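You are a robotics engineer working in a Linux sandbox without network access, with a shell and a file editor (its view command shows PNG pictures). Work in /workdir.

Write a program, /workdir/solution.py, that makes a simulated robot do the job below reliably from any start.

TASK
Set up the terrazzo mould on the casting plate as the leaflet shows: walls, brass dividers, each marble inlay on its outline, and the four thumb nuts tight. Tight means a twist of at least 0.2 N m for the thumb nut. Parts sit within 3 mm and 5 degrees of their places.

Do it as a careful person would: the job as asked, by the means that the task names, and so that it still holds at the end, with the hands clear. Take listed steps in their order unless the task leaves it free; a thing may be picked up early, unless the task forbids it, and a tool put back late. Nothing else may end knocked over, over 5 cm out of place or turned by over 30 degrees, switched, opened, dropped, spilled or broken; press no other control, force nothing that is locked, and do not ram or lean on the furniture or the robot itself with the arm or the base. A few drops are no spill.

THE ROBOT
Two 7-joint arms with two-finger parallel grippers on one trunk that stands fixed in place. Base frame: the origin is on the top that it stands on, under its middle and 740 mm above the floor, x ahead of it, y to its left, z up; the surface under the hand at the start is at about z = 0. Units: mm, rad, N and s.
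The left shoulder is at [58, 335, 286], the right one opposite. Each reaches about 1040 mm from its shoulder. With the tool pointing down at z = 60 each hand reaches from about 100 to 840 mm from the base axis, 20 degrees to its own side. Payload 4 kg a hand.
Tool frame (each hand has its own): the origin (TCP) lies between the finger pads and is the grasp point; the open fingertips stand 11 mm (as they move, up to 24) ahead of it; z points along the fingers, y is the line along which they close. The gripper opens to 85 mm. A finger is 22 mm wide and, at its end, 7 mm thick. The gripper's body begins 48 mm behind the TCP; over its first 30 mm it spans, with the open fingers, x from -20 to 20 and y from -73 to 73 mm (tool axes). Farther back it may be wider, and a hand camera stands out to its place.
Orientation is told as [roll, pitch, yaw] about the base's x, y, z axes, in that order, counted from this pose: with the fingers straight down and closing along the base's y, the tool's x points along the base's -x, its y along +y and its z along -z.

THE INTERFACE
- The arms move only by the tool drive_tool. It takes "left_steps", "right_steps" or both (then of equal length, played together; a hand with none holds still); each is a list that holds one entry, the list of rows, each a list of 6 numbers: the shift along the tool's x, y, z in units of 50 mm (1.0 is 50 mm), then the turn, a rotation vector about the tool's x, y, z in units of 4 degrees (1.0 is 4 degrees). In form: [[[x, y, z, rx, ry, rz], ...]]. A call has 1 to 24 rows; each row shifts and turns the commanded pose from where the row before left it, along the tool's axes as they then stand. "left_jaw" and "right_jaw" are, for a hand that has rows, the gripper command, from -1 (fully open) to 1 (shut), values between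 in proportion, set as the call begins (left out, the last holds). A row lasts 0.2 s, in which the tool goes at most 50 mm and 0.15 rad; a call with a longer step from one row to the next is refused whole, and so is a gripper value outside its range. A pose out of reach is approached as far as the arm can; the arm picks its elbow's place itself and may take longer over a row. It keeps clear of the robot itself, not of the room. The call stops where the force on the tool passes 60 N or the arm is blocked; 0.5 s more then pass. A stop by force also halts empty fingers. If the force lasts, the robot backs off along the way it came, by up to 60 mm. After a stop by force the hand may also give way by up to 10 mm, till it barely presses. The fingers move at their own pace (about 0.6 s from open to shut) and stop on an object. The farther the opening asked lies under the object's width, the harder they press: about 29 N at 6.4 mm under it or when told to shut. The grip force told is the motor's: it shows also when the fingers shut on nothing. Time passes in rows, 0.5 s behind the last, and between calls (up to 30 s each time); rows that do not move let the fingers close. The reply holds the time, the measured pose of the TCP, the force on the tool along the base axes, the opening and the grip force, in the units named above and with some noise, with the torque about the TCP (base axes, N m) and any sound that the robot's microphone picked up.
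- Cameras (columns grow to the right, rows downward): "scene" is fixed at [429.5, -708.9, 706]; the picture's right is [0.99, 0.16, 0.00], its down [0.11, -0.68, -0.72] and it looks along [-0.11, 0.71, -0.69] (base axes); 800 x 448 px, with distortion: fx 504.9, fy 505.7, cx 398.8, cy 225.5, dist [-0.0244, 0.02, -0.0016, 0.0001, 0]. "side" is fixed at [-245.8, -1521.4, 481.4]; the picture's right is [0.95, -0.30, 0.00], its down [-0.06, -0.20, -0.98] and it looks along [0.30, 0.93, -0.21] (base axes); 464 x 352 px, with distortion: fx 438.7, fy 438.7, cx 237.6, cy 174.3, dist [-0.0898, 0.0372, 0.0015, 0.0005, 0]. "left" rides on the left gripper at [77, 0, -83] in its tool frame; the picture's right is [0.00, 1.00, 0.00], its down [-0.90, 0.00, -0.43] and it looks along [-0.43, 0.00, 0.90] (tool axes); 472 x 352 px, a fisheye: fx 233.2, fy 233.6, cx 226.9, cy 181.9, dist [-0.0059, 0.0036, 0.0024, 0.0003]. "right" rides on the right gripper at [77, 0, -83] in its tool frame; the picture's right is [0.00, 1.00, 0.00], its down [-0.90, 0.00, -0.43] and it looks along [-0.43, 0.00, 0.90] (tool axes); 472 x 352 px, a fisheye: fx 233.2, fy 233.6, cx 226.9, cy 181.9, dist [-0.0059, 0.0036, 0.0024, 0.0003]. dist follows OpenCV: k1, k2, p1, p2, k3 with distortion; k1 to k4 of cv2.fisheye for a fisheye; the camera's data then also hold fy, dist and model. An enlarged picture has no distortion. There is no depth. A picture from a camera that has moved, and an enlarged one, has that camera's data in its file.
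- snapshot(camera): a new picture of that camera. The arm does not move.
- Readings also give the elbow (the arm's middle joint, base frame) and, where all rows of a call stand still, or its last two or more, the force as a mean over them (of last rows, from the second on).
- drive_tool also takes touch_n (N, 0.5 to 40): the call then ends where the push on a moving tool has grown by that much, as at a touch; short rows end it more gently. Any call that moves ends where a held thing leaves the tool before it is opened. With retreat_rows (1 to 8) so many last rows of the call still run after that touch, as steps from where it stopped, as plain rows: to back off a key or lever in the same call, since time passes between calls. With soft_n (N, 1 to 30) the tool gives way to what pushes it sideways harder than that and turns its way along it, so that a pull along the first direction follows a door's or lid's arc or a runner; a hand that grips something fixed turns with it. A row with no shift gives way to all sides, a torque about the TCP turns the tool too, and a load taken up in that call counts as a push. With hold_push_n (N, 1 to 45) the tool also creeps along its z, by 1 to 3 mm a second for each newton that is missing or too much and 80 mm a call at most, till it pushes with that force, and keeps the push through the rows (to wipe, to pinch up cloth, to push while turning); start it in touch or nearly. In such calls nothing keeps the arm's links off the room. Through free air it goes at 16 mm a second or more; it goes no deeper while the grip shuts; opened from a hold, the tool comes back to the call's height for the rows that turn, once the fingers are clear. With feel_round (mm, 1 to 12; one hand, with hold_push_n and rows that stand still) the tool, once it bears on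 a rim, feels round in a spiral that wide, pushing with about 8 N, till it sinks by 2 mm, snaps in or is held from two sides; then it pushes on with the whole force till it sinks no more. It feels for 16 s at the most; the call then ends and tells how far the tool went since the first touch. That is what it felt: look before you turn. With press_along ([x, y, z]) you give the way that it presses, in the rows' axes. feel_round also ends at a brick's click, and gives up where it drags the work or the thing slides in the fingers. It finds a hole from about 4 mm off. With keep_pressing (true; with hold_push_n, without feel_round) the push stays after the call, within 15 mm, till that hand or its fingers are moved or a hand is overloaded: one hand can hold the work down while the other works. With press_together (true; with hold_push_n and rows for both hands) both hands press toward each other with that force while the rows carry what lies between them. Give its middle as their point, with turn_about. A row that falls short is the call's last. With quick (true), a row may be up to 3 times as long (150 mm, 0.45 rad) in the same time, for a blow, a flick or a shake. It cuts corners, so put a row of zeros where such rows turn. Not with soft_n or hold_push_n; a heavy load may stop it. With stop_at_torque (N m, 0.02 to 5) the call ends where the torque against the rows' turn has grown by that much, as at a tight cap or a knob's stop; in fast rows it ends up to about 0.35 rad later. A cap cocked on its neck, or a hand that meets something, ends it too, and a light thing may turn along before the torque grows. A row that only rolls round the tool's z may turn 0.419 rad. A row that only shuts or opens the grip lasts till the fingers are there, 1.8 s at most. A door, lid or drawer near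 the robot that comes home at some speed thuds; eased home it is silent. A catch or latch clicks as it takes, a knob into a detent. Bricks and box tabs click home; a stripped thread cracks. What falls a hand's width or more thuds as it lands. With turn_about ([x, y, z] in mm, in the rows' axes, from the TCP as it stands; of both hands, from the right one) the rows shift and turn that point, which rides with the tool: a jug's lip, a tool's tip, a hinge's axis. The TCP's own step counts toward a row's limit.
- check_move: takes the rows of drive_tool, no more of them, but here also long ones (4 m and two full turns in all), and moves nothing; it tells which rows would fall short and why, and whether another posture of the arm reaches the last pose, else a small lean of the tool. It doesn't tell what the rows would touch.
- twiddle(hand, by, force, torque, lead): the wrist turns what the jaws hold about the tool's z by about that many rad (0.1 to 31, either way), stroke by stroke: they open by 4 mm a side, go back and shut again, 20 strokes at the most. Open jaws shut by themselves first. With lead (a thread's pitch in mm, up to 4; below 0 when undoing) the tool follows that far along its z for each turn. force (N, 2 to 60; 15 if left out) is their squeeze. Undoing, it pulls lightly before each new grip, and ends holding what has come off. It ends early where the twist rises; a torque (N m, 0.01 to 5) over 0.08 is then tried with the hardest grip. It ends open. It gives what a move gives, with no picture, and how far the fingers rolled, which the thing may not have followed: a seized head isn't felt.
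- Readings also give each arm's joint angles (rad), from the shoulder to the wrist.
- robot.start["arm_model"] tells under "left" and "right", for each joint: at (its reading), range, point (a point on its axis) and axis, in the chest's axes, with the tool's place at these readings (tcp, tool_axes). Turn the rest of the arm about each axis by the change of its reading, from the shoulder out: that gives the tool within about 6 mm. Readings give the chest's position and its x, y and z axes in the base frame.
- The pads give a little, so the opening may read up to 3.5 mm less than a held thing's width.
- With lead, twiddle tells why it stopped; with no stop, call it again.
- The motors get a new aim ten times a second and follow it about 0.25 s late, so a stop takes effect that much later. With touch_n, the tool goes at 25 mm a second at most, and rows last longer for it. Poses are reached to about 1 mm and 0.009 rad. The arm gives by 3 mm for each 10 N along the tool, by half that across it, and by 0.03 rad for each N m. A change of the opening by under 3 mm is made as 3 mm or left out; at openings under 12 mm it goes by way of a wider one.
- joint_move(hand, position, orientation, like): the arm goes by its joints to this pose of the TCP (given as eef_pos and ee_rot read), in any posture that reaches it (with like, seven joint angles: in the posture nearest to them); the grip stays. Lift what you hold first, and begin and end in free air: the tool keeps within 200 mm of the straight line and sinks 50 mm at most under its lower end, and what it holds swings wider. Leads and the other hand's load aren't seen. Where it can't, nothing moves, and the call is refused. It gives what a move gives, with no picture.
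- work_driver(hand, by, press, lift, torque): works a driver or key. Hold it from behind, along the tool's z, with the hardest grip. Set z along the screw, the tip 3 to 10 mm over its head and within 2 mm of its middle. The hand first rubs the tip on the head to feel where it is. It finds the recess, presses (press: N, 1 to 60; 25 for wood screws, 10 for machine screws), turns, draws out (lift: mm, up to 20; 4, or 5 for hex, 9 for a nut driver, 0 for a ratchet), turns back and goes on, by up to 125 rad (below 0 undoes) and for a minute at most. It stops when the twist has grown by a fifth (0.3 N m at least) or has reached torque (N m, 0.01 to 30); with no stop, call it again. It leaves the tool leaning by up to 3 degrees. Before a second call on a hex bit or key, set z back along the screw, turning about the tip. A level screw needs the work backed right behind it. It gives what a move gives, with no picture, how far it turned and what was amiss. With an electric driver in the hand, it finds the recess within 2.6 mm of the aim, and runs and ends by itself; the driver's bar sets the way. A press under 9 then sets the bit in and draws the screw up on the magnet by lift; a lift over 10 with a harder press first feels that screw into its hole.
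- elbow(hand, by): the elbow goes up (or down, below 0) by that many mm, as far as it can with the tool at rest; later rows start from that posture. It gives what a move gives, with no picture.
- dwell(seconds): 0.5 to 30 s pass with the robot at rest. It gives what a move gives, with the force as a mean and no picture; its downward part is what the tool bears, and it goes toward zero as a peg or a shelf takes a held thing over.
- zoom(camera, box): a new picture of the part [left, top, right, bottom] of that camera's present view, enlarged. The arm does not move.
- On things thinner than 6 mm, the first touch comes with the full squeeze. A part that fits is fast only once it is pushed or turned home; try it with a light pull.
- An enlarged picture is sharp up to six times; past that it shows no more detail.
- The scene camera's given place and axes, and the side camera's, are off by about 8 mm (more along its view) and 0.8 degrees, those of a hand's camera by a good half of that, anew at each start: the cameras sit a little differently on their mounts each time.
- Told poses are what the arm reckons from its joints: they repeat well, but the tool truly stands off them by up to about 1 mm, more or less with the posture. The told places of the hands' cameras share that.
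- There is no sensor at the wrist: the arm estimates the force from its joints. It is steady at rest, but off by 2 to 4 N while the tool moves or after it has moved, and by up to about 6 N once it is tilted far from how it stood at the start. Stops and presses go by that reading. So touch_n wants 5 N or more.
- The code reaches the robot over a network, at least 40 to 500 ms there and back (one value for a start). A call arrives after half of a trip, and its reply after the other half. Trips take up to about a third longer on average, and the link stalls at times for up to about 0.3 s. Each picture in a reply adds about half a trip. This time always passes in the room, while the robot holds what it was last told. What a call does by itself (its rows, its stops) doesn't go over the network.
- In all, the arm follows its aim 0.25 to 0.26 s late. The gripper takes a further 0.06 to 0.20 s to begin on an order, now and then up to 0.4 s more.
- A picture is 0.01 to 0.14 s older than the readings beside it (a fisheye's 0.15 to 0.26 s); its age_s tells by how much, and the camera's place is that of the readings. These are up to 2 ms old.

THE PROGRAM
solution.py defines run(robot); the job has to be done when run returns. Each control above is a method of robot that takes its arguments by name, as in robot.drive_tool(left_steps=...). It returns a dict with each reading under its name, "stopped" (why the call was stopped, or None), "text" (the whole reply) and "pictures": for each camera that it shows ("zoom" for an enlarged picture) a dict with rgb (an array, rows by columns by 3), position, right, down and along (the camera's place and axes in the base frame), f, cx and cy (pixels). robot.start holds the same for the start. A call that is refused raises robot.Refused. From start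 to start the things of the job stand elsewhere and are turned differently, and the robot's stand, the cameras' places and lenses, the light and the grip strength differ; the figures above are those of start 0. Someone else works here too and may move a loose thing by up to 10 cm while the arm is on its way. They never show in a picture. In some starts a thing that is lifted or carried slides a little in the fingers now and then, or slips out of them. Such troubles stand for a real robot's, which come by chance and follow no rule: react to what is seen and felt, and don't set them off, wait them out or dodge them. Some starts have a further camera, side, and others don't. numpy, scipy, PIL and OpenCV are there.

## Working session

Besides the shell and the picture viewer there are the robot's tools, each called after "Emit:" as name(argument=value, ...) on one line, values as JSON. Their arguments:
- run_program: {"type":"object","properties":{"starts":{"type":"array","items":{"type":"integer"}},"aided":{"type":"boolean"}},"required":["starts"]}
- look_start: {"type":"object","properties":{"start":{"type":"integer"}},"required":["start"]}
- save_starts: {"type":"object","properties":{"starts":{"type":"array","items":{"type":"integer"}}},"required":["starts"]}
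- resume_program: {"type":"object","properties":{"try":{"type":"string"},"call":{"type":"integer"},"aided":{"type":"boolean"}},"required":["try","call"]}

Start 0 reads:
time: 0.0
left_eef_pos: [476.8, 260.2, 278.4]
left_ee_rot: [0.0, 0.0, 0.0]
left_contact_force: [0.0, 0.0, 0.0]
left_torque: [0.0, 0.0, 0.0]
left_finger_gap: 85.2
left_gripper_force: 0.1
left_joint angles: [-0.405, 0.415, -0.826, 1.573, 0.314, 1.292, 2.676]
left_elbow: [209.0, 401.9, 672.9]
right_eef_pos: [357.2, -117.1, 366.7]
right_ee_rot: [0.001, 0.0, 0.0]
right_contact_force: [0.0, 0.0, 0.0]
right_torque: [0.0, 0.0, 0.0]
right_finger_gap: 85.2
right_gripper_force: 0.1
right_joint angles: [0.257, 0.147, -0.426, 1.522, 0.061, 1.485, 2.457]
right_elbow: [119.1, -321.0, 701.9]
chest position: [0.0, 0.1, 285.9]
chest axes: [[1.0, 0.0, 0.0], [0.0, 1.0, 0.0], [0.0, 0.0, 1.0]]
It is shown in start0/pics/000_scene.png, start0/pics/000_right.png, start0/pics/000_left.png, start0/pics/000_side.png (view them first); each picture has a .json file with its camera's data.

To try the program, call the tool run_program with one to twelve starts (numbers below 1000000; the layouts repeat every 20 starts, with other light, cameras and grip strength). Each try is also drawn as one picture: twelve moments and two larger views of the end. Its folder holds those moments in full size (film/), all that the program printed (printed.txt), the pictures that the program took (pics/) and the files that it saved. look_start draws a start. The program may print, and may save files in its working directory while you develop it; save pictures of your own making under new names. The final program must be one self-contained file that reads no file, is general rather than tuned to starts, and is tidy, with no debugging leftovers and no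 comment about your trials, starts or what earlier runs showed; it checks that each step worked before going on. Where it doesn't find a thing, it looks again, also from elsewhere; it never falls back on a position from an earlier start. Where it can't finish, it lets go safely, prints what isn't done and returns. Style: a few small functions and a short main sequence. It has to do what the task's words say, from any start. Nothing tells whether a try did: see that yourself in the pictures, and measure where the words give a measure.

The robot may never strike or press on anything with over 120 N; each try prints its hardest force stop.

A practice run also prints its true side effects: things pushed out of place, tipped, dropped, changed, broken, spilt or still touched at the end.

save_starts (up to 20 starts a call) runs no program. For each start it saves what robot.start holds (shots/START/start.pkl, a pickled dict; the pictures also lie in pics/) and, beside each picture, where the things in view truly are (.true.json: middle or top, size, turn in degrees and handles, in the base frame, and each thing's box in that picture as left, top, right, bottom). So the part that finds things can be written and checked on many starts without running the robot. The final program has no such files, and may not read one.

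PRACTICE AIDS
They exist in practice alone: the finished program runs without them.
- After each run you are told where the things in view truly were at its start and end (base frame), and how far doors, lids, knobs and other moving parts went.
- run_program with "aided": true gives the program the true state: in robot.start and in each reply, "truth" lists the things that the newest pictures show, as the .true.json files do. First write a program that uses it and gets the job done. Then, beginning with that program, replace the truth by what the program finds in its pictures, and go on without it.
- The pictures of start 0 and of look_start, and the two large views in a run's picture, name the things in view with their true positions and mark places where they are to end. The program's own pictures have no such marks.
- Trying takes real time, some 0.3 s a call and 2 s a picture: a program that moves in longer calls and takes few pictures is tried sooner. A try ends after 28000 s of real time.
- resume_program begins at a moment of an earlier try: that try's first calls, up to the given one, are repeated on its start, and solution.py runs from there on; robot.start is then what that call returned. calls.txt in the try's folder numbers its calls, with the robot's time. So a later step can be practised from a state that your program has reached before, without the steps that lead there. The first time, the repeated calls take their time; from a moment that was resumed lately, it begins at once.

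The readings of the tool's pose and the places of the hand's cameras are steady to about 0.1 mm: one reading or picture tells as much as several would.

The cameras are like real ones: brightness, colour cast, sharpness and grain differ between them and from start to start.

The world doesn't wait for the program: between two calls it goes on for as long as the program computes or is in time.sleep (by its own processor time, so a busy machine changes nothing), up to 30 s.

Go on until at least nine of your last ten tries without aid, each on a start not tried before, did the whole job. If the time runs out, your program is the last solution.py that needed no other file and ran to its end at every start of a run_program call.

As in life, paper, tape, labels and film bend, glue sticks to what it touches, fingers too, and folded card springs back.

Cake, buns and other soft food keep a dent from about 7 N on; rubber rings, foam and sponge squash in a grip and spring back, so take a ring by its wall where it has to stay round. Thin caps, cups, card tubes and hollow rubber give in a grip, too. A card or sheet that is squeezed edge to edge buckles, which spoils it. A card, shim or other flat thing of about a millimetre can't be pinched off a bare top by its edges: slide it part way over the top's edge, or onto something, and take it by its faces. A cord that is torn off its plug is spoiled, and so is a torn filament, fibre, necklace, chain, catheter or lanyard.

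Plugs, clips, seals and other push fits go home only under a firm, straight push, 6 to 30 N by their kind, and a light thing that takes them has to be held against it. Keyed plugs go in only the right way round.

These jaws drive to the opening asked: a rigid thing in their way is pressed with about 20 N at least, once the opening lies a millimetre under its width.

```bash
cd /workdir; ls -laR . | head -50; cat start0/pics/*.json; nproc; python3 -V; python3 -c "import cv2, scipy, numpy; print(cv2.__version__, scipy.__version__, numpy.__version__)"
```

```text
.:
total 16
drwxr-xr-x  4 agent agent 4096 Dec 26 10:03 .
drwxr-xr-x 22 root  root  4096 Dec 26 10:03 ..
drwxr-xr-x  2 agent agent 4096 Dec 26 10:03 pics
drwxr-xr-x  3 agent agent 4096 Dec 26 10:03 start0

./pics:
total 8
drwxr-xr-x 2 agent agent 4096 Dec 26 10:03 .
drwxr-xr-x 4 agent agent 4096 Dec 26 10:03 ..

./start0:
total 12
drwxr-xr-x 3 agent agent 4096 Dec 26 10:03 .
drwxr-xr-x 4 agent agent 4096 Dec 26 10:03 ..
drwxr-xr-x 2 agent agent 4096 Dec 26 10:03 pics

./start0/pics:
total 1352
drwxr-xr-x 2 agent agent   4096 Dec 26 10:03 .
drwxr-xr-x 3 agent agent   4096 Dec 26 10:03 ..
-rw-r--r-- 1 agent agent    268 Jan  1  1970 000_left.json
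-rw-r--r-- 1 agent agent 275316 Jan  1  1970 000_left.png
-rw-r--r-- 1 agent agent    266 Jan  1  1970 000_right.json
-rw-r--r-- 1 agent agent 262814 Jan  1  1970 000_right.png
-rw-r--r-- 1 agent agent    272 Jan  1  1970 000_scene.json
-rw-r--r-- 1 agent agent 573137 Jan  1  1970 000_scene.png
-rw-r--r-- 1 agent agent    276 Jan  1  1970 000_side.json
-rw-r--r-- 1 agent agent 239185 Jan  1  1970 000_side.png
{"position": [399.6, 259.7, 362.1], "right": [-0.0004, 1.0, 0.0006], "down": [0.9028, 0.0001, 0.4301], "along": [0.4301, 0.0007, -0.9028], "f": 233.2, "cx": 226.9, "cy": 181.9, "fy": 233.6, "dist": [-0.0059, 0.0036, 0.0024, 0.0003], "model": "fisheye", "age_s": 0.175}{"position": [281.3, -117.7, 449.2], "right": [-0.0005, 1.0, 0.0012], "down": [0.9028, -0.0001, 0.43], "along": [0.43, 0.0013, -0.9028], "f": 233.2, "cx": 226.9, "cy": 181.9, "fy": 233.6, "dist": [-0.0059, 0.0036, 0.0024, 0.0003], "model": "fisheye", "age_s": 0.208}{"position": [429.5, -708.9, 706.0], "right": [0.9874, 0.1581, 0.0], "down": [0.1091, -0.6816, -0.7235], "along": [-0.1144, 0.7144, -0.6903], "f": 504.9, "cx": 398.8, "cy": 225.5, "fy": 505.7, "dist": [-0.0244, 0.02, -0.0016, 0.0001, 0], "model": "radial", "age_s": 0.033}{"position": [-245.8, -1521.4, 481.4], "right": [0.9528, -0.3035, 0.0], "down": [-0.0635, -0.1994, -0.9778], "along": [0.2968, 0.9317, -0.2093], "f": 438.7, "cx": 237.6, "cy": 174.3, "fy": 438.7, "dist": [-0.0898, 0.0372, 0.0015, 0.0005, 0], "model": "radial", "age_s": 0.038}2
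Python 3.13.15
4.12.0 1.16.1 2.3.5
```

View /workdir/start0/pics/000_scene.png

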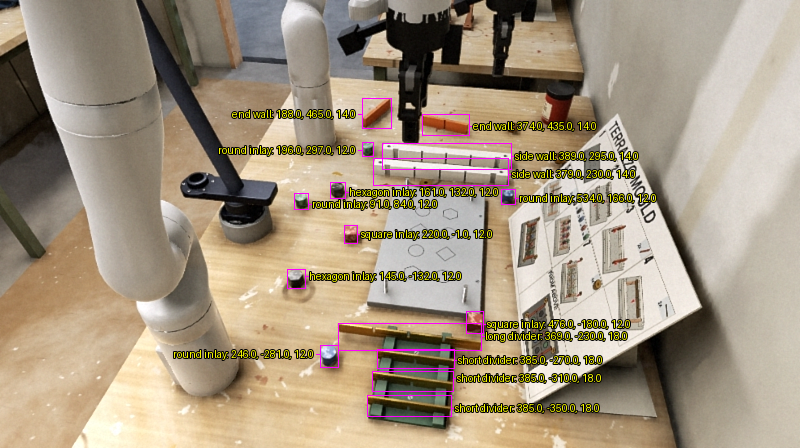

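View /workdir/start0/pics/000_right.png

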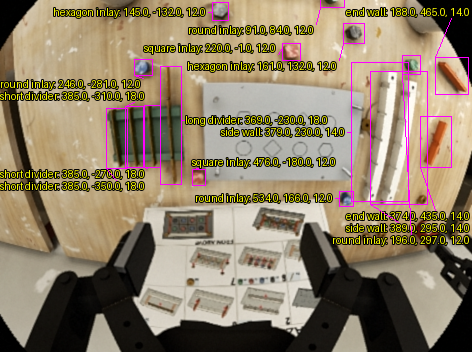

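View /workdir/start0/pics/000_left.png

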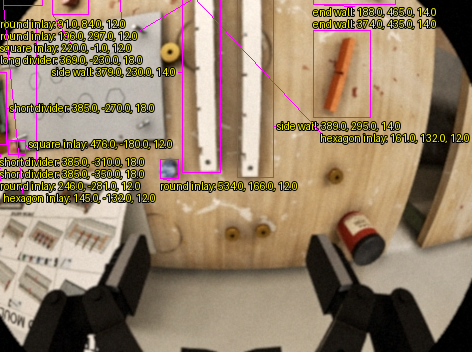

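View /workdir/start0/pics/000_side.png

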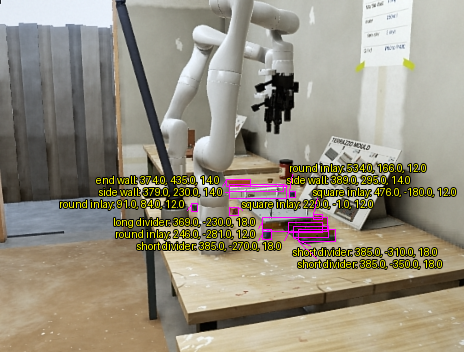

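Emit:
save_starts(starts=[0,1,2,3,4,5,6,7,8,9,10,11,12,13,14,15,16,17,18,19])

```text
shots/0: start.pkl, pics/000_scene.true.json, pics/000_right.true.json, pics/000_left.true.json, pics/000_side.true.json
shots/1: start.pkl, pics/000_scene.true.json, pics/000_right.true.json, pics/000_left.true.json, pics/000_side.true.json
shots/2: start.pkl, pics/000_scene.true.json, pics/000_right.true.json, pics/000_left.true.json, pics/000_side.true.json
shots/3: start.pkl, pics/000_scene.true.json, pics/000_right.true.json, pics/000_left.true.json, pics/000_side.true.json
shots/4: start.pkl, pics/000_scene.true.json, pics/000_right.true.json, pics/000_left.true.json, pics/000_side.true.json
shots/5: start.pkl, pics/000_scene.true.json, pics/000_right.true.json, pics/000_left.true.json, pics/000_side.true.json
shots/6: start.pkl, pics/000_scene.true.json, pics/000_right.true.json, pics/000_left.true.json, pics/000_side.true.json
shots/7: start.pkl, pics/000_scene.true.json, pics/000_right.true.json, pics/000_left.true.json, pics/000_side.true.json
shots/8: start.pkl, pics/000_scene.true.json, pics/000_right.true.json, pics/000_left.true.json, pics/000_side.true.json
shots/9: start.pkl, pics/000_scene.true.json, pics/000_right.true.json, pics/000_left.true.json, pics/000_side.true.json
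shots/10: start.pkl, pics/000_scene.true.json, pics/000_right.true.json, pics/000_left.true.json, pics/000_side.true.json
shots/11: start.pkl, pics/000_scene.true.json, pics/000_right.true.json, pics/000_left.true.json, pics/000_side.true.json
shots/12: start.pkl, pics/000_scene.true.json, pics/000_right.true.json, pics/000_left.true.json, pics/000_side.true.json
shots/13: start.pkl, pics/000_scene.true.json, pics/000_right.true.json, pics/000_left.true.json, pics/000_side.true.json
shots/14: start.pkl, pics/000_scene.true.json, pics/000_right.true.json, pics/000_left.true.json, pics/000_side.true.json
shots/15: start.pkl, pics/000_scene.true.json, pics/000_right.true.json, pics/000_left.true.json, pics/000_side.true.json
shots/16: start.pkl, pics/000_scene.true.json, pics/000_right.true.json, pics/000_left.true.json, pics/000_side.true.json
shots/17: start.pkl, pics/000_scene.true.json, pics/000_right.true.json, pics/000_left.true.json, pics/000_side.true.json
shots/18: start.pkl, pics/000_scene.true.json, pics/000_right.true.json, pics/000_left.true.json, pics/000_side.true.json
shots/19: start.pkl, pics/000_scene.true.json, pics/000_right.true.json, pics/000_left.true.json, pics/000_side.true.json
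```

```bash
cd /workdir; ls -la shots/0 shots/0/pics; python3 - <<'E'
import pickle, json
s=pickle.load(open('shots/0/start.pkl','rb'))
for k,v in s.items():
    if k=='pictures':
        for c,p in v.items(): print(c,{a:(b.shape if hasattr(b,'shape') and b.ndim>1 else b) for a,b in p.items()})
    else: print(k,':',v)
for c in ['scene','right','left']:
    print(c)
    t=json.load(open(f'shots/0/pics/000_{c}.true.json'))
    if isinstance(t,list):
        for x in t: print(x)
    else: print(t)
E
```

```text
shots/0:
total 2520
drwxr-xr-x  3 agent agent    4096 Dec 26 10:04 .
drwxr-xr-x 22 agent agent    4096 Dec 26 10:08 ..
drwxr-xr-x  2 agent agent    4096 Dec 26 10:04 pics
-rw-r--r--  1 agent agent 2567483 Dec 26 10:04 start.pkl

shots/0/pics:
total 1324
drwxr-xr-x 2 agent agent   4096 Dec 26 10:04 .
drwxr-xr-x 3 agent agent   4096 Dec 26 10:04 ..
-rw-r--r-- 1 agent agent    268 Jan  1  1970 000_left.json
-rw-r--r-- 1 agent agent 259077 Jan  1  1970 000_left.png
-rw-r--r-- 1 agent agent   2664 Jan  1  1970 000_left.true.json
-rw-r--r-- 1 agent agent    266 Jan  1  1970 000_right.json
-rw-r--r-- 1 agent agent 241561 Jan  1  1970 000_right.png
-rw-r--r-- 1 agent agent   2670 Jan  1  1970 000_right.true.json
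-rw-r--r-- 1 agent agent    272 Jan  1  1970 000_scene.json
-rw-r--r-- 1 agent agent 576427 Jan  1  1970 000_scene.png
-rw-r--r-- 1 agent agent   2687 Jan  1  1970 000_scene.true.json
-rw-r--r-- 1 agent agent    276 Jan  1  1970 000_side.json
-rw-r--r-- 1 agent agent 231915 Jan  1  1970 000_side.png
-rw-r--r-- 1 agent agent   2572 Jan  1  1970 000_side.true.json
stopped : None
text : time: 0.0
left_eef_pos: [476.8, 260.2, 278.4]
left_ee_rot: [0.0, 0.0, 0.0]
left_contact_force: [0.0, 0.0, 0.0]
left_torque: [0.0, 0.0, 0.0]
left_finger_gap: 85.2
left_gripper_force: 0.1
left_joint angles: [-0.405, 0.415, -0.826, 1.573, 0.314, 1.292, 2.676]
left_elbow: [209.0, 401.9, 672.9]
right_eef_pos: [357.2, -117.1, 366.7]
right_ee_rot: [0.001, 0.0, 0.0]
right_contact_force: [0.0, 0.0, 0.0]
right_torque: [0.0, 0.0, 0.0]
right_finger_gap: 85.2
right_gripper_force: 0.1
right_joint angles: [0.257, 0.147, -0.426, 1.522, 0.061, 1.485, 2.457]
right_elbow: [119.1, -321.0, 701.9]
chest position: [0.0, 0.1, 285.9]
chest axes: [[1.0, 0.0, 0.0], [0.0, 1.0, 0.0], [0.0, 0.0, 1.0]]
time : 0.0
left_eef_pos : [476.8, 260.2, 278.4]
left_ee_rot : [0.0, 0.0, 0.0]
left_contact_force : [0.0, 0.0, 0.0]
left_torque : [0.0, 0.0, 0.0]
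left_finger_gap : 85.2
left_gripper_force : 0.1
left_joint angles : [-0.405, 0.415, -0.826, 1.573, 0.314, 1.292, 2.676]
left_elbow : [209.0, 401.9, 672.9]
right_eef_pos : [357.2, -117.1, 366.7]
right_ee_rot : [0.001, 0.0, 0.0]
right_contact_force : [0.0, 0.0, 0.0]
right_torque : [0.0, 0.0, 0.0]
right_finger_gap : 85.2
right_gripper_force : 0.1
right_joint angles : [0.257, 0.147, -0.426, 1.522, 0.061, 1.485, 2.457]
right_elbow : [119.1, -321.0, 701.9]
chest position : [0.0, 0.1, 285.9]
chest axes : [[1.0, 0.0, 0.0], [0.0, 1.0, 0.0], [0.0, 0.0, 1.0]]
scene {'position': array([ 429.5, -708.9,  706. ]), 'right': array([0.9874, 0.1581, 0.    ]), 'down': array([ 0.1091, -0.6816, -0.7235]), 'along': array([-0.1144,  0.7144, -0.6903]), 'f': 504.9, 'cx': 398.8, 'cy': 225.5, 'fy': 505.7, 'dist': array([-0.0244,  0.02  , -0.0016,  0.0001,  0.    ]), 'model': 'radial', 'age_s': 0.033, 'rgb': (448, 800, 3)}
right {'position': array([ 281.3, -117.7,  449.2]), 'right': array([-5.0e-04,  1.0e+00,  1.2e-03]), 'down': array([ 9.028e-01, -1.000e-04,  4.300e-01]), 'along': array([ 0.43  ,  0.0013, -0.9028]), 'f': 233.2, 'cx': 226.9, 'cy': 181.9, 'fy': 233.6, 'dist': array([-0.0059,  0.0036,  0.0024,  0.0003]), 'model': 'fisheye', 'age_s': 0.208, 'rgb': (352, 472, 3)}
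left {'position': array([399.6, 259.7, 362.1]), 'right': array([-4.e-04,  1.e+00,  6.e-04]), 'down': array([9.028e-01, 1.000e-04, 4.301e-01]), 'along': array([ 4.301e-01,  7.000e-04, -9.028e-01]), 'f': 233.2, 'cx': 226.9, 'cy': 181.9, 'fy': 233.6, 'dist': array([-0.0059,  0.0036,  0.0024,  0.0003]), 'model': 'fisheye', 'age_s': 0.175, 'rgb': (352, 472, 3)}
side {'position': array([ -245.8, -1521.4,   481.4]), 'right': array([ 0.9528, -0.3035,  0.    ]), 'down': array([-0.0635, -0.1994, -0.9778]), 'along': array([ 0.2968,  0.9317, -0.2093]), 'f': 438.7, 'cx': 237.6, 'cy': 174.3, 'fy': 438.7, 'dist': array([-0.0898,  0.0372,  0.0015,  0.0005,  0.    ]), 'model': 'radial', 'age_s': 0.038, 'rgb': (352, 464, 3)}
arm_model : {'left': {'at': [-0.40404, 0.41609, -0.82554, 1.57219, 0.31381, 1.29224, 2.67559], 'range': [[-3.05433, 3.05433], [-2.19911, 2.19911], [-3.05433, 3.05433], [0.03491, 2.53073], [-3.05433, 3.05433], [-2.04204, 2.04204], [-3.05433, 3.05433]], 'point': [[60.0, 330.0, -128.3], [57.9, 334.9, 0.0], [133.6, 374.2, 192.5], [209.5, 402.0, 386.8], [386.2, 306.3, 331.3], [477.1, 260.4, 302.1], [477.0, 260.2, 134.7]], 'axis': [[0.0, 0.0, -1.0], [-0.3932, 0.9195, 0.0], [0.3716, 0.1589, 0.9147], [0.3514, 0.8879, -0.297], [0.8588, -0.432, -0.2753], [0.4494, 0.8934, -0.0002], [-0.0004, -0.0001, -1.0]], 'slides': [False, False, False, False, False, False, False], 'tcp': [476.9, 260.2, -7.4], 'tool_axes': [[-1.0, 0.0, 0.0004], [0.0, 1.0, -0.0001], [-0.0004, -0.0001, -1.0]]}, 'right': {'at': [0.25744, 0.14731, -0.42638, 1.52158, 0.06021, 1.48528, 2.45673], 'range': [[-3.05433, 3.05433], [-2.19911, 2.19911], [-3.05433, 3.05433], [0.03491, 2.53073], [-3.05433, 3.05433], [-2.04204, 2.04204], [-3.05433, 3.05433]], 'point': [[60.0, -330.0, -128.3], [61.4, -335.2, 0.0], [92.9, -333.5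, 208.1], [118.7, -320.7, 416.6], [275.6, -184.4, 399.3], [357.2, -117.5, 390.3], [357.1, -117.2, 222.9]], 'axis': [[0.0, 0.0, 1.0], [-0.2546, 0.9671, 0.0], [-0.142, -0.0374, -0.9892], [-0.6274, 0.7763, 0.0607], [-0.7717, -0.6303, 0.0848], [-0.6326, 0.7745, 0.0008], [0.0001, -0.0009, 1.0]], 'slides': [False, False, False, False, False, False, False], 'tcp': [357.1, -117.0, 80.8], 'tool_axes': [[-1.0, 0.0, 0.0001], [0.0, 1.0, 0.0009], [-0.0001, 0.0009, -1.0]]}}
scene
{'time_s': 0.0, 'things': [{'name': 'side wall', 'centre': [379.0, 230.0, 14.0], 'size': [306.0, 24.0, 28.0], 'yaw': -179.0, 'tilt': 0, 'foot_top_z': [0.0, 28.0], 'box': [373, 158, 508, 185]}, {'name': 'end wall', 'centre': [374.0, 435.0, 14.0], 'size': [123.0, 10.0, 28.0], 'yaw': 167.0, 'tilt': 0, 'foot_top_z': [0.0, 28.0], 'box': [422, 114, 469, 135]}, {'name': 'side wall', 'centre': [389.0, 295.0, 14.0], 'size': [306.0, 24.0, 28.0], 'yaw': -179.0, 'tilt': 0, 'foot_top_z': [0.0, 28.0], 'box': [382, 143, 511, 169]}, {'name': 'end wall', 'centre': [188.0, 465.0, 14.0], 'size': [123.0, 10.0, 28.0], 'yaw': 68.0, 'tilt': 0, 'foot_top_z': [0.0, 28.0], 'box': [362, 98, 391, 128]}, {'name': 'long divider', 'centre': [369.0, -230.0, 18.0], 'size': [238.0, 3.0, 24.0], 'yaw': 0.0, 'tilt': 0, 'foot_top_z': [6.0, 30.0], 'box': [338, 323, 481, 350]}, {'name': 'short divider', 'centre': [385.0, -270.0, 18.0], 'size': [123.0, 3.0, 24.0], 'yaw': 0.0, 'tilt': 0, 'foot_top_z': [6.0, 30.0], 'box': [377, 349, 454, 368]}, {'name': 'short divider', 'centre': [385.0, -310.0, 18.0], 'size': [123.0, 3.0, 24.0], 'yaw': 0.0, 'tilt': 0, 'foot_top_z': [6.0, 30.0], 'box': [372, 371, 453, 391]}, {'name': 'short divider', 'centre': [385.0, -350.0, 18.0], 'size': [123.0, 3.0, 24.0], 'yaw': 0.0, 'tilt': 0, 'foot_top_z': [6.0, 30.0], 'box': [367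, 395, 451, 416]}, {'name': 'round inlay', 'centre': [91.0, 84.0, 12.0], 'size': [26.0, 26.0, 24.0], 'yaw': -120.0, 'tilt': 0, 'foot_top_z': [0.0, 24.0], 'box': [294, 193, 308, 209]}, {'name': 'round inlay', 'centre': [196.0, 297.0, 12.0], 'size': [26.0, 26.0, 24.0], 'yaw': -168.0, 'tilt': 0, 'foot_top_z': [0.0, 24.0], 'box': [362, 142, 373, 156]}, {'name': 'square inlay', 'centre': [220.0, -1.0, 12.0], 'size': [24.0, 24.0, 24.0], 'yaw': -170.0, 'tilt': 0, 'foot_top_z': [0.0, 24.0], 'box': [344, 225, 357, 243]}, {'name': 'square inlay', 'centre': [476.0, -180.0, 12.0], 'size': [24.0, 24.0, 24.0], 'yaw': 85.0, 'tilt': 0, 'foot_top_z': [0.0, 24.0], 'box': [466, 311, 483, 333]}, {'name': 'round inlay', 'centre': [246.0, -281.0, 12.0], 'size': [26.0, 26.0, 24.0], 'yaw': 109.0, 'tilt': 0, 'foot_top_z': [0.0, 24.0], 'box': [320, 345, 338, 367]}, {'name': 'round inlay', 'centre': [534.0, 166.0, 12.0], 'size': [26.0, 26.0, 24.0], 'yaw': 52.0, 'tilt': 0, 'foot_top_z': [0.0, 24.0], 'box': [501, 189, 515, 204]}, {'name': 'hexagon inlay', 'centre': [145.0, -132.0, 12.0], 'size': [30.0, 26.0, 24.0], 'yaw': 134.0, 'tilt': 0, 'foot_top_z': [0.0, 24.0], 'box': [287, 269, 305, 288]}, {'name': 'hexagon inlay', 'centre': [161.0, 132.0, 12.0], 'size': [30.0, 26.0, 24.0], 'yaw': -43.0, 'tilt': 0, 'foot_top_z': [0.0, 24.0], 'box': [330, 182, 345, 198]}]}
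right
{'time_s': 0.0, 'things': [{'name': 'side wall', 'centre': [379.0, 230.0, 14.0], 'size': [306.0, 24.0, 28.0], 'yaw': -179.0, 'tilt': 0, 'foot_top_z': [0.0, 28.0], 'box': [351, 62, 408, 201]}, {'name': 'end wall', 'centre': [374.0, 435.0, 14.0], 'size': [123.0, 10.0, 28.0], 'yaw': 167.0, 'tilt': 0, 'foot_top_z': [0.0, 28.0], 'box': [420, 116, 451, 167]}, {'name': 'side wall', 'centre': [389.0, 295.0, 14.0], 'size': [306.0, 24.0, 28.0], 'yaw': -179.0, 'tilt': 0, 'foot_top_z': [0.0, 28.0], 'box': [370, 71, 427, 204]}, {'name': 'end wall', 'centre': [188.0, 465.0, 14.0], 'size': [123.0, 10.0, 28.0], 'yaw': 68.0, 'tilt': 0, 'foot_top_z': [0.0, 28.0], 'box': [435, 57, 468, 94]}, {'name': 'long divider', 'centre': [369.0, -230.0, 18.0], 'size': [238.0, 3.0, 24.0], 'yaw': 0.0, 'tilt': 0, 'foot_top_z': [6.0, 30.0], 'box': [160, 66, 181, 184]}, {'name': 'short divider', 'centre': [385.0, -270.0, 18.0], 'size': [123.0, 3.0, 24.0], 'yaw': 0.0, 'tilt': 0, 'foot_top_z': [6.0, 30.0], 'box': [144, 105, 160, 167]}, {'name': 'short divider', 'centre': [385.0, -310.0, 18.0], 'size': [123.0, 3.0, 24.0], 'yaw': 0.0, 'tilt': 0, 'foot_top_z': [6.0, 30.0], 'box': [125, 106, 143, 167]}, {'name': 'short divider', 'centre': [385.0, -350.0, 18.0], 'size': [123.0, 3.0, 24.0], 'yaw': 0.0, 'tilt': 0, 'foot_top_z': [6.0, 30.0], 'box': [106, 108, 127, 168]}, {'name': 'round inlay', 'centre': [91.0, 84.0, 12.0], 'size': [26.0, 26.0, 24.0], 'yaw': -120.0, 'tilt': 0, 'foot_top_z': [0.0, 24.0], 'box': [320, -13, 344, 7]}, {'name': 'round inlay', 'centre': [196.0, 297.0, 12.0], 'size': [26.0, 26.0, 24.0], 'yaw': -168.0, 'tilt': 0, 'foot_top_z': [0.0, 24.0], 'box': [402, 55, 420, 74]}, {'name': 'square inlay', 'centre': [220.0, -1.0, 12.0], 'size': [24.0, 24.0, 24.0], 'yaw': -170.0, 'tilt': 0, 'foot_top_z':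 [0.0, 24.0], 'box': [282, 43, 300, 60]}, {'name': 'square inlay', 'centre': [476.0, -180.0, 12.0], 'size': [24.0, 24.0, 24.0], 'yaw': 85.0, 'tilt': 0, 'foot_top_z': [0.0, 24.0], 'box': [192, 169, 205, 185]}, {'name': 'round inlay', 'centre': [246.0, -281.0, 12.0], 'size': [26.0, 26.0, 24.0], 'yaw': 109.0, 'tilt': 0, 'foot_top_z': [0.0, 24.0], 'box': [134, 59, 152, 75]}, {'name': 'round inlay', 'centre': [534.0, 166.0, 12.0], 'size': [26.0, 26.0, 24.0], 'yaw': 52.0, 'tilt': 0, 'foot_top_z': [0.0, 24.0], 'box': [339, 191, 353, 206]}, {'name': 'hexagon inlay', 'centre': [145.0, -132.0, 12.0], 'size': [30.0, 26.0, 24.0], 'yaw': 134.0, 'tilt': 0, 'foot_top_z': [0.0, 24.0], 'box': [212, 2, 228, 20]}, {'name': 'hexagon inlay', 'centre': [161.0, 132.0, 12.0], 'size': [30.0, 26.0, 24.0], 'yaw': -43.0, 'tilt': 0, 'foot_top_z': [0.0, 24.0], 'box': [343, 23, 364, 43]}]}
left
{'time_s': 0.0, 'things': [{'name': 'side wall', 'centre': [379.0, 230.0, 14.0], 'size': [306.0, 24.0, 28.0], 'yaw': -179.0, 'tilt': 0, 'foot_top_z': [0.0, 28.0], 'box': [182, -31, 220, 172]}, {'name': 'end wall', 'centre': [374.0, 435.0, 14.0], 'size': [123.0, 10.0, 28.0], 'yaw': 167.0, 'tilt': 0, 'foot_top_z': [0.0, 28.0], 'box': [313, 30, 370, 117]}, {'name': 'side wall', 'centre': [389.0, 295.0, 14.0], 'size': [306.0, 24.0, 28.0], 'yaw': -179.0, 'tilt': 0, 'foot_top_z': [0.0, 28.0], 'box': [237, -25, 273, 177]}, {'name': 'end wall', 'centre': [188.0, 465.0, 14.0], 'size': [123.0, 10.0, 28.0], 'yaw': 68.0, 'tilt': 0, 'foot_top_z': [0.0, 28.0], 'box': [313, -56, 395, 4]}, {'name': 'long divider', 'centre': [369.0, -230.0, 18.0], 'size': [238.0, 3.0, 24.0], 'yaw': 0.0, 'tilt': 0, 'foot_top_z': [6.0, 30.0], 'box': [-36, 21, 36, 160]}, {'name': 'short divider', 'centre': [385.0, -270.0, 18.0], 'size': [123.0, 3.0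, 24.0], 'yaw': 0.0, 'tilt': 0, 'foot_top_z': [6.0, 30.0], 'box': [-31, 72, 6, 144]}, {'name': 'short divider', 'centre': [385.0, -310.0, 18.0], 'size': [123.0, 3.0, 24.0], 'yaw': 0.0, 'tilt': 0, 'foot_top_z': [6.0, 30.0], 'box': [-37, 76, -2, 145]}, {'name': 'short divider', 'centre': [385.0, -350.0, 18.0], 'size': [123.0, 3.0, 24.0], 'yaw': 0.0, 'tilt': 0, 'foot_top_z': [6.0, 30.0], 'box': [-37, 85, -12, 145]}, {'name': 'round inlay', 'centre': [91.0, 84.0, 12.0], 'size': [26.0, 26.0, 24.0], 'yaw': -120.0, 'tilt': 0, 'foot_top_z': [0.0, 24.0], 'box': [115, -72, 128, -66]}, {'name': 'round inlay', 'centre': [196.0, 297.0, 12.0], 'size': [26.0, 26.0, 24.0], 'yaw': -168.0, 'tilt': 0, 'foot_top_z': [0.0, 24.0], 'box': [242, -52, 264, -31]}, {'name': 'square inlay', 'centre': [220.0, -1.0, 12.0], 'size': [24.0, 24.0, 24.0], 'yaw': -170.0, 'tilt': 0, 'foot_top_z': [0.0, 24.0], 'box': [52, -19, 88, 14]}, {'name': 'square inlay', 'centre': [476.0, -180.0, 12.0], 'size': [24.0, 24.0, 24.0], 'yaw': 85.0, 'tilt': 0, 'foot_top_z': [0.0, 24.0], 'box': [8, 140, 25, 154]}, {'name': 'round inlay', 'centre': [246.0, -281.0, 12.0], 'size': [26.0, 26.0, 24.0], 'yaw': 109.0, 'tilt': 0, 'foot_top_z': [0.0, 24.0], 'box': [-20, 43, -10, 60]}, {'name': 'round inlay', 'centre': [534.0, 166.0, 12.0], 'size': [26.0, 26.0, 24.0], 'yaw': 52.0, 'tilt': 0, 'foot_top_z': [0.0, 24.0], 'box': [160, 159, 178, 178]}, {'name': 'hexagon inlay', 'centre': [145.0, -132.0, 12.0], 'size': [30.0, 26.0, 24.0], 'yaw': 134.0, 'tilt': 0, 'foot_top_z': [0.0, 24.0], 'box': [3, -35, 42, 5]}, {'name': 'hexagon inlay', 'centre': [161.0, 132.0, 12.0], 'size': [30.0, 26.0, 24.0], 'yaw': -43.0, 'tilt': 0, 'foot_top_z': [0.0, 24.0], 'box': [126, -66, 161, -38]}]}
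```

```bash
cd /workdir; mkdir -p v; python3 - <<'E'
import cv2, numpy as np
for k in range(0,20,4):
    ims=[cv2.imread(f'shots/{i}/pics/000_scene.png') for i in range(k,k+4)]
    print([i.shape for i in ims])
    ims=[cv2.resize(i,(800,448)) for i in ims]
    cv2.imwrite(f'v/sc{k}.png',np.vstack([np.hstack(ims[:2]),np.hstack(ims[2:])]))
E
```

```text
[(448, 800, 3), (448, 800, 3), (448, 800, 3), (448, 800, 3)]
[(448, 800, 3), (448, 800, 3), (448, 800, 3), (448, 800, 3)]
[(448, 800, 3), (448, 800, 3), (448, 800, 3), (448, 800, 3)]
[(448, 800, 3), (448, 800, 3), (448, 800, 3), (448, 800, 3)]
[(448, 800, 3), (448, 800, 3), (448, 800, 3), (448, 800, 3)]
```

View /workdir/v/sc0.png

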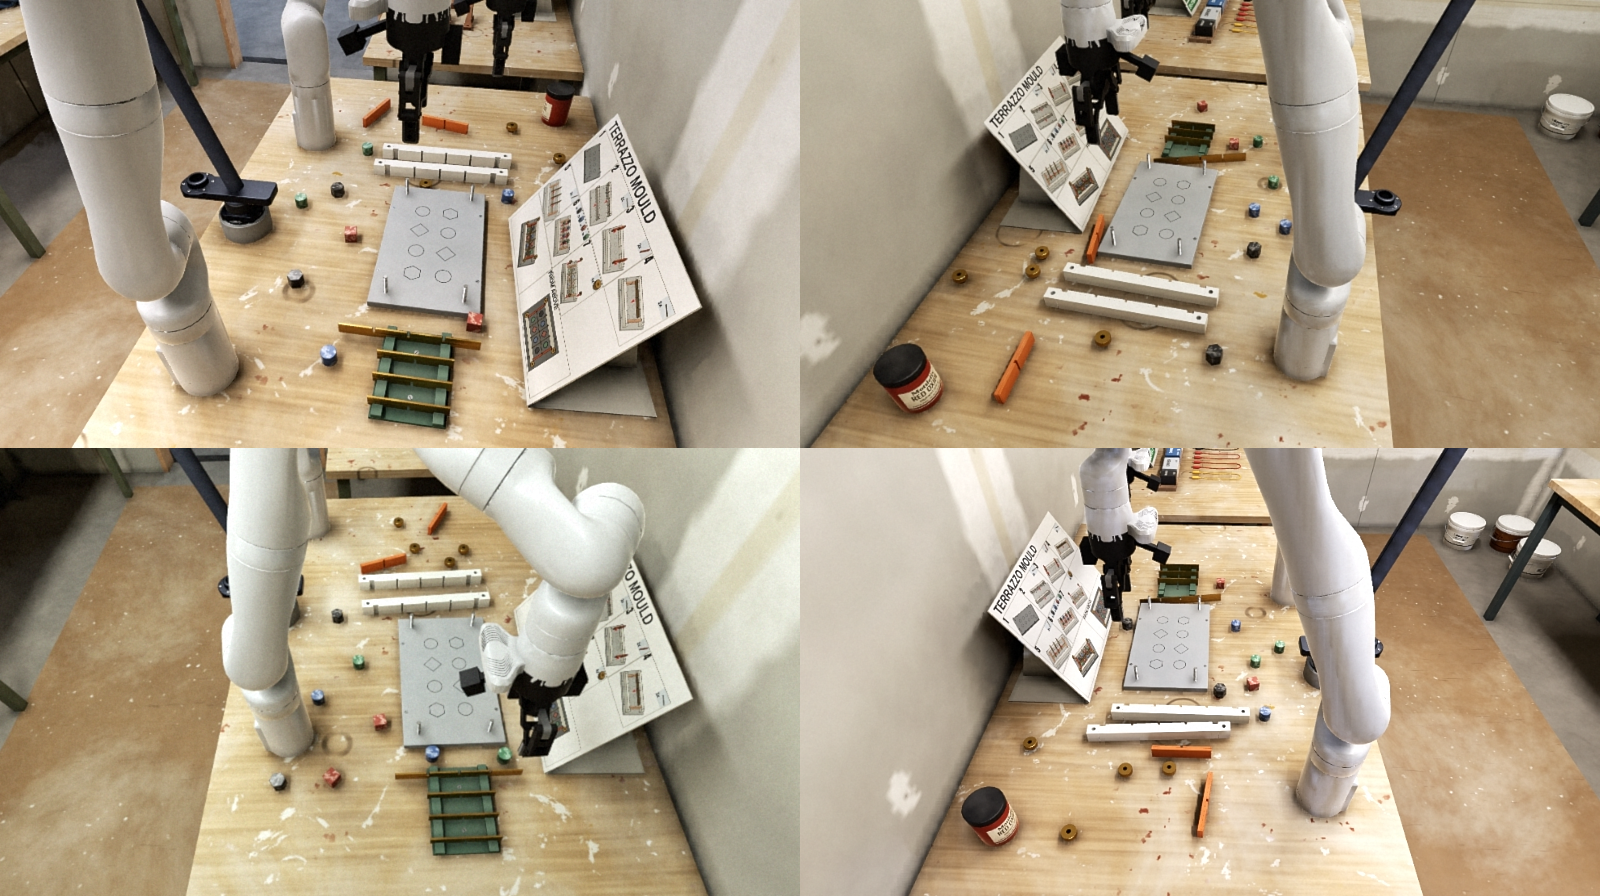

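View /workdir/v/sc4.png

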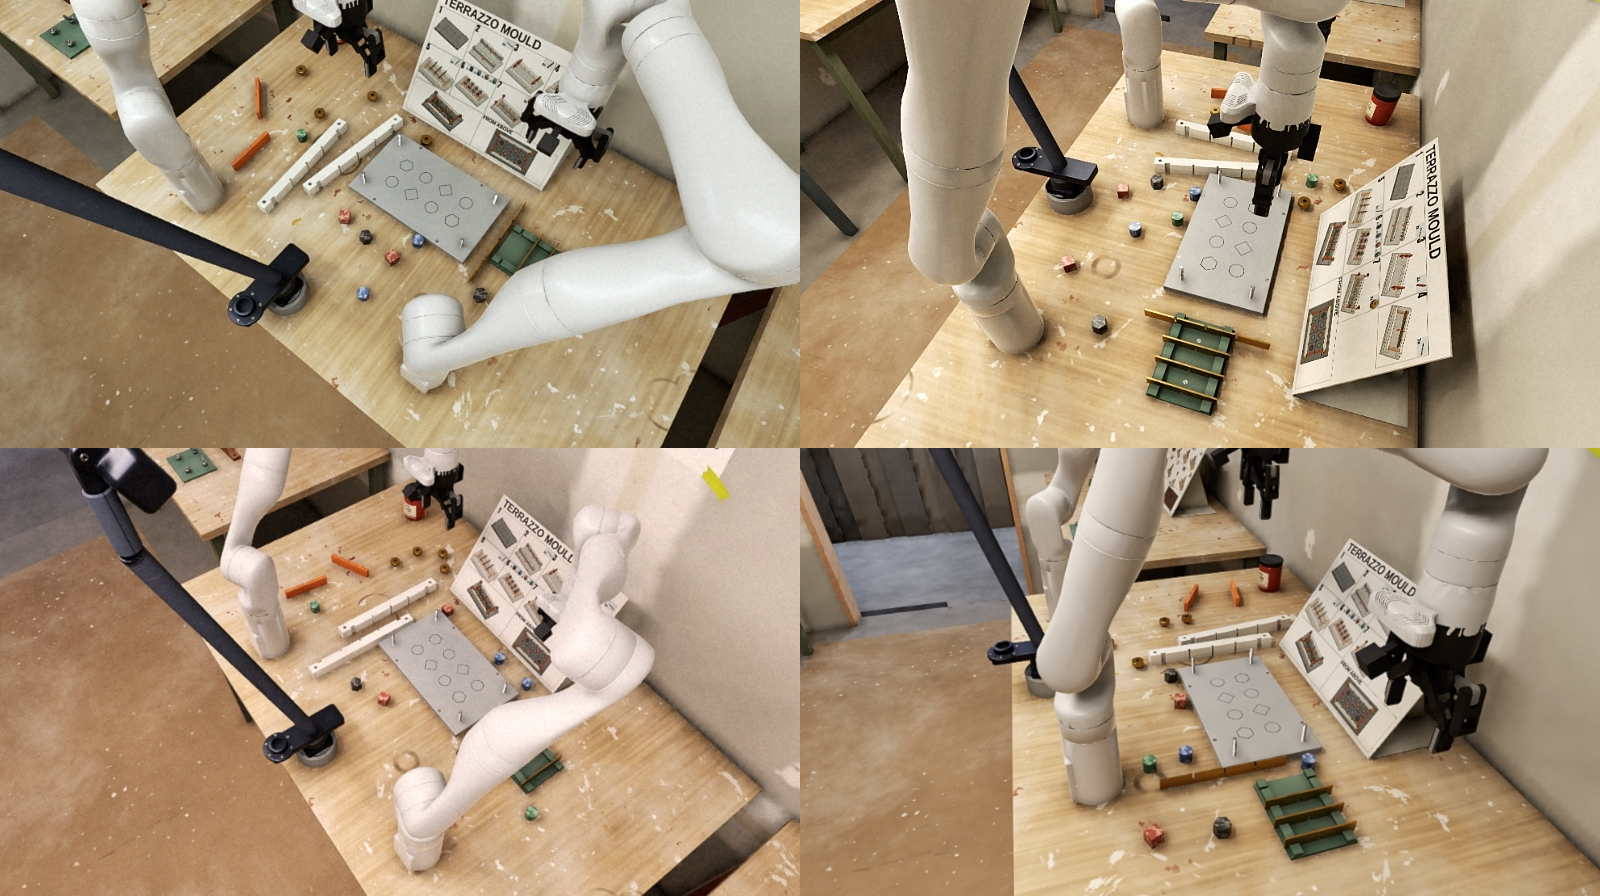

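```bash
cd /workdir; python3 - <<'E'
import pickle, json,glob
for i in range(20):
    s=pickle.load(open(f'shots/{i}/start.pkl','rb'))
    T={}
    for f in glob.glob(f'shots/{i}/pics/*.true.json'):
        for x in json.load(open(f))['things']:
            T[(x['name'],tuple(x['centre']))]=x
    print(i,list(s['pictures']),s['left_eef_pos'],s['right_eef_pos'],s['right_ee_rot'],s['pictures']['scene']['position'],round(s['pictures']['left']['f']),s['pictures']['left']['rgb'].shape,s['pictures']['left']['model'])
    print('   ',' | '.join(f"{k[0].split()[0][:4]}{k[0].split()[1][0]} {k[1][0]:.0f},{k[1][1]:.0f},{x['yaw']:.0f}" for k,x in sorted(T.items())))
E
```

```text
0 ['scene', 'right', 'left', 'side'] [476.8, 260.2, 278.4] [357.2, -117.1, 366.7] [0.001, 0.0, 0.0] [ 429.5 -708.9  706. ] 233 (352, 472, 3) fisheye
    endw 188,465,68 | endw 374,435,167 | hexai 145,-132,134 | hexai 161,132,-43 | longd 369,-230,0 | rouni 91,84,-120 | rouni 196,297,-168 | rouni 246,-281,109 | rouni 534,166,52 | shord 385,-350,0 | shord 385,-310,0 | shord 385,-270,0 | sidew 379,230,-179 | sidew 389,295,-179 | squai 220,-1,-170 | squai 476,-180,85
1 ['scene', 'right', 'left', 'side'] [426.7, 171.0, 327.1] [486.8, -240.8, 313.2] [0.0, 0.0, 0.0] [140.2 843.4 752.5] 233 (352, 472, 3) fisheye
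    endw 499,127,98 | endw 528,448,91 | hexai 167,97,15 | hexai 205,361,-38 | longd 337,-202,17 | rouni 107,13,-172 | rouni 146,-142,48 | rouni 180,-30,-170 | rouni 201,-314,-75 | shord 385,-350,0 | shord 385,-310,0 | shord 385,-270,0 | sidew 372,234,178 | sidew 383,299,179 | squai 262,-290,8 | squai 382,-473,-56
2 ['scene', 'right', 'left', 'side'] [459.3, 20.3, 368.3] [444.7, -460.1, 263.3] [0.0, 0.0, 0.0] [ 255.1 -785.4  847.3] 233 (352, 472, 3) fisheye
    endw 254,160,-161 | endw 410,342,63 | hexai 49,-431,7 | hexai 142,-19,-18 | longd 385,-430,0 | rouni 111,-247,-92 | rouni 194,-158,-114 | rouni 339,-384,126 | rouni 477,-393,-109 | shord 385,-550,0 | shord 385,-510,0 | shord 385,-470,0 | sidew 345,96,-178 | sidew 354,13,-177 | squai 149,-426,139 | squai 239,-310,-79
3 ['scene', 'right', 'left', 'side'] [447.3, 106.0, 293.4] [496.9, -220.6, 278.1] [0.0, -0.002, -0.002] [287.5 781.4 779.9] 233 (352, 472, 3) fisheye
    endw 283,361,82 | endw 335,245,180 | hexai 256,69,117 | hexai 510,-171,88 | longd 371,-286,9 | rouni 102,-90,48 | rouni 155,136,131 | rouni 167,-34,47 | rouni 213,-172,53 | shord 385,-450,0 | shord 385,-410,0 | shord 385,-370,0 | sidew 344,142,180 | sidew 387,194,-176 | squai 177,44,-74 | squai 255,-375,177
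4 ['scene', 'right', 'left', 'side'] [367.1, 83.2, 334.1] [443.6, -314.2, 300.1] [0.0, -0.002, -0.002] [-101.9 -393.5  967.4] 233 (352, 472, 3) fisheye
    endw 215,322,1 | endw 348,431,47 | hexai 205,-56,76 | hexai 247,-337,73 | longd 378,-299,0 | rouni 97,-136,-6 | rouni 267,-156,-1 | rouni 285,-422,75 | rouni 327,254,88 | shord 385,-450,0 | shord 385,-410,0 | shord 385,-370,0 | sidew 266,189,-178 | sidew 365,110,171 | squai 201,-134,-17 | squai 215,15,124
5 ['scene', 'right', 'left', 'side'] [469.3, 274.3, 338.2] [447.5, -105.7, 284.5] [0.0, 0.0, 0.0] [ 489.  -597.1  788.2] 233 (352, 472, 3) fisheye
    endw 259,487,-169 | endw 364,355,168 | hexai 175,99,-163 | hexai 201,-278,116 | longd 392,-230,0 | rouni 179,-48,167 | rouni 256,8,-26 | rouni 271,90,-25 | rouni 523,215,-85 | shord 385,-350,0 | shord 385,-310,0 | shord 385,-270,0 | sidew 299,186,-167 | sidew 307,300,178 | squai 84,-172,132 | squai 110,49,110
6 ['scene', 'right', 'left', 'side'] [499.6, 213.1, 302.0] [498.1, -216.8, 269.0] [0.0, 0.0, -0.002] [-181.2 -603.6 1226.1] 233 (352, 472, 3) fisheye
    endw 228,441,-7 | endw 372,441,-66 | hexai 117,-210,6 | hexai 170,91,66 | longd 377,-203,-1 | rouni 212,366,176 | rouni 303,-411,-95 | rouni 514,-56,-112 | rouni 518,-154,-27 | shord 385,-350,0 | shord 385,-310,0 | shord 385,-270,0 | sidew 248,181,-1 | sidew 376,248,180 | squai 203,15,121 | squai 502,148,-3
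7 ['scene', 'right', 'left', 'side'] [459.3, -23.0, 368.5] [437.9, -612.0, 294.1] [0.0, 0.0, -0.002] [  49.9 -996.6  700.6] 233 (352, 472, 3) fisheye
    endw 412,298,59 | endw 540,294,-101 | hexai 242,-490,-73 | hexai 264,-57,111 | longd 284,-374,-2 | rouni 116,62,57 | rouni 159,-316,74 | rouni 229,-310,61 | rouni 441,-394,-119 | shord 385,-550,0 | shord 385,-510,0 | shord 385,-470,0 | sidew 385,25,180 | sidew 469,84,-174 | squai 132,-474,-67 | squai 261,-152,160
8 ['scene', 'right', 'left', 'side'] [418.2, 189.6, 336.8] [431.0, -158.9, 265.5] [0.0, 0.0, -0.002] [-494.3  861.2  950.5] 233 (352, 472, 3) fisheye
    endw 415,352,39 | endw 519,354,-102 | hexai 164,-212,-94 | hexai 209,82,3 | longd 396,-250,-7 | rouni 148,89,-21 | rouni 190,-97,-170 | rouni 191,-53,-87 | rouni 356,466,117 | shord 385,-400,0 | shord 385,-360,0 | shord 385,-320,0 | sidew 274,231,-1 | sidew 369,135,179 | squai 106,-243,-134 | squai 291,-368,-66
9 ['scene', 'right', 'left', 'side'] [458.8, 25.9, 368.2] [416.7, -467.3, 304.1] [0.002, 0.0, 0.0] [ 623.9 -581.4  921.5] 233 (352, 472, 3) fisheye
    endw 414,383,74 | endw 633,188,107 | hexai 209,-8,57 | hexai 257,-201,4 | longd 385,-380,0 | rouni 171,-164,-60 | rouni 219,-458,-38 | rouni 385,272,-38 | rouni 498,-91,-103 | shord 385,-500,0 | shord 385,-460,0 | shord 385,-420,0 | sidew 270,300,-93 | sidew 388,86,179 | squai 327,152,-157 | squai 417,-331,-95
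10 ['scene', 'right', 'left', 'side'] [538.1, 75.2, 306.5] [544.6, -429.6, 280.3] [0.0, 0.0, 0.0] [440.3 765.7 655.7] 233 (352, 472, 3) fisheye
    endw 90,107,-74 | endw 670,45,179 | hexai 101,-88,-100 | hexai 223,-107,-169 | longd 385,-380,0 | rouni 189,-356,31 | rouni 225,-304,-154 | rouni 251,-167,-128 | rouni 268,26,-151 | shord 385,-500,0 | shord 385,-460,0 | shord 385,-420,0 | sidew 358,111,9 | sidew 372,379,0 | squai 508,-199,25 | squai 517,-69,-152
11 ['scene', 'right', 'left', 'side'] [459.4, 6.5, 368.6] [488.1, -572.4, 260.7] [0.0, -0.002, 0.0] [454.7 643.4 770.7] 233 (352, 472, 3) fisheye
    endw 160,211,75 | endw 303,258,91 | hexai 229,-102,-90 | hexai 231,-249,-179 | longd 299,-374,-2 | rouni 31,-90,162 | rouni 161,-163,-138 | rouni 266,-200,-168 | rouni 513,-111,-137 | shord 385,-550,0 | shord 385,-510,0 | shord 385,-470,0 | sidew 248,93,0 | sidew 385,25,180 | squai 187,-550,16 | squai 279,-421,99
12 ['scene', 'right', 'left', 'side'] [363.4, 98.9, 351.8] [457.4, -293.6, 290.8] [0.0, -0.002, -0.002] [ 168.   913.6 1090.4] 233 (352, 472, 3) fisheye
    endw 150,188,37 | endw 366,396,-63 | hexai 188,310,88 | hexai 513,-186,-143 | longd 385,-330,0 | rouni 145,14,115 | rouni 204,-103,-147 | rouni 226,-47,129 | rouni 287,-387,-76 | shord 385,-450,0 | shord 385,-410,0 | shord 385,-370,0 | sidew 378,175,-179 | sidew 396,106,-175 | squai 93,-227,-106 | squai 220,-312,73
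13 ['scene', 'right', 'left', 'side'] [459.5, -21.2, 369.1] [349.6, -298.8, 351.1] [0.0, 0.0, 0.0] [ 409.8 -694.   900.2] 233 (352, 472, 3) fisheye
    endw 370,326,-147 | endw 435,239,17 | hexai 78,121,-62 | hexai 301,-284,33 | longd 385,-330,0 | rouni 129,-106,-176 | rouni 135,-10,-132 | rouni 184,-146,135 | rouni 290,-449,-2 | shord 385,-450,0 | shord 385,-410,0 | shord 385,-370,0 | sidew 378,177,-176 | sidew 385,125,-180 | squai 135,-319,77 | squai 217,22,-174
14 ['scene', 'right', 'left', 'side'] [459.6, -4.4, 368.5] [493.4, -565.5, 258.9] [0.0, 0.0, 0.0] [-159.6 -845.5 1138.2] 233 (352, 472, 3) fisheye
    endw 173,159,34 | endw 362,174,-162 | hexai 92,-445,95 | hexai 193,-375,10 | longd 385,-430,0 | rouni 140,-32,-30 | rouni 178,-136,-116 | rouni 301,-400,-2 | rouni 363,-393,112 | shord 385,-550,0 | shord 385,-510,0 | shord 385,-470,0 | sidew 380,25,180 | sidew 400,99,176 | squai 186,-209,-105 | squai 246,-313,36
15 ['scene', 'right', 'left', 'side'] [452.1, 86.6, 275.2] [410.6, -206.5, 349.7] [0.0, 0.0, -0.002] [258.9 872.3 686.4] 233 (352, 472, 3) fisheye
    endw 231,497,-24 | endw 346,446,79 | hexai 55,-151,-40 | hexai 166,157,-52 | longd 285,-230,0 | rouni 116,33,61 | rouni 121,-138,67 | rouni 180,-194,173 | rouni 276,-189,136 | shord 285,-350,0 | shord 285,-310,0 | shord 285,-270,0 | sidew 285,225,180 | sidew 309,315,-4 | squai 105,-251,100 | squai 392,-186,30
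16 ['scene', 'right', 'left', 'side'] [426.9, 336.8, 328.9] [367.7, -82.2, 356.8] [-0.002, -0.002, -0.004] [ 373.3 -661.3  779.4] 233 (352, 472, 3) fisheye
    endw 288,354,43 | endw 475,527,-150 | hexai 148,-136,167 | hexai 505,-39,-6 | longd 416,-169,-1 | rouni 83,-197,-83 | rouni 230,161,74 | rouni 259,-113,20 | rouni 286,-312,48 | shord 385,-350,0 | shord 385,-310,0 | shord 385,-270,0 | sidew 164,300,-87 | sidew 387,255,176 | squai 116,-69,-116 | squai 466,-237,-180
17 ['scene', 'right', 'left', 'side'] [445.8, 111.2, 296.5] [441.2, -316.7, 282.2] [0.0, 0.0, 0.0] [-185.6  659.4 1202.8] 233 (352, 472, 3) fisheye
    endw 155,142,-131 | endw 308,316,-25 | hexai 159,-231,-47 | hexai 218,-120,-12 | longd 383,-245,-2 | rouni 227,-234,-104 | rouni 259,47,-74 | rouni 272,-52,58 | rouni 287,-307,14 | shord 385,-400,0 | shord 385,-360,0 | shord 385,-320,0 | sidew 336,251,-180 | sidew 372,151,173 | squai 186,-18,-93 | squai 372,-513,24
18 ['scene', 'right', 'left', 'side'] [541.7, 39.5, 282.9] [481.5, -447.4, 315.3] [0.0, -0.002, 0.0] [  66.8 -863.8  749.8] 233 (352, 472, 3) fisheye
    endw 219,208,100 | endw 514,252,2 | hexai 153,21,71 | hexai 175,95,49 | longd 332,-335,-3 | rouni 178,-330,177 | rouni 179,-237,176 | rouni 220,-419,97 | rouni 509,-329,83 | shord 385,-500,0 | shord 385,-460,0 | shord 385,-420,0 | sidew 371,76,178 | sidew 458,155,-175 | squai 156,-152,-3 | squai 259,-158,26
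19 ['scene', 'right', 'left', 'side'] [362.9, 100.0, 367.3] [493.5, -304.2, 290.8] [0.0, 0.0, -0.002] [-688.2 1142.4 1040.5] 233 (352, 472, 3) fisheye
    endw 346,138,2 | endw 644,299,-65 | hexai 72,-163,1 | hexai 208,-397,62 | longd 335,-280,0 | rouni 61,-241,155 | rouni 160,90,-85 | rouni 177,-119,-16 | rouni 276,-239,63 | shord 335,-400,0 | shord 335,-360,0 | shord 335,-320,0 | sidew 335,175,-180 | sidew 357,248,175 | squai 165,-41,-98 | squai 214,345,-36
```

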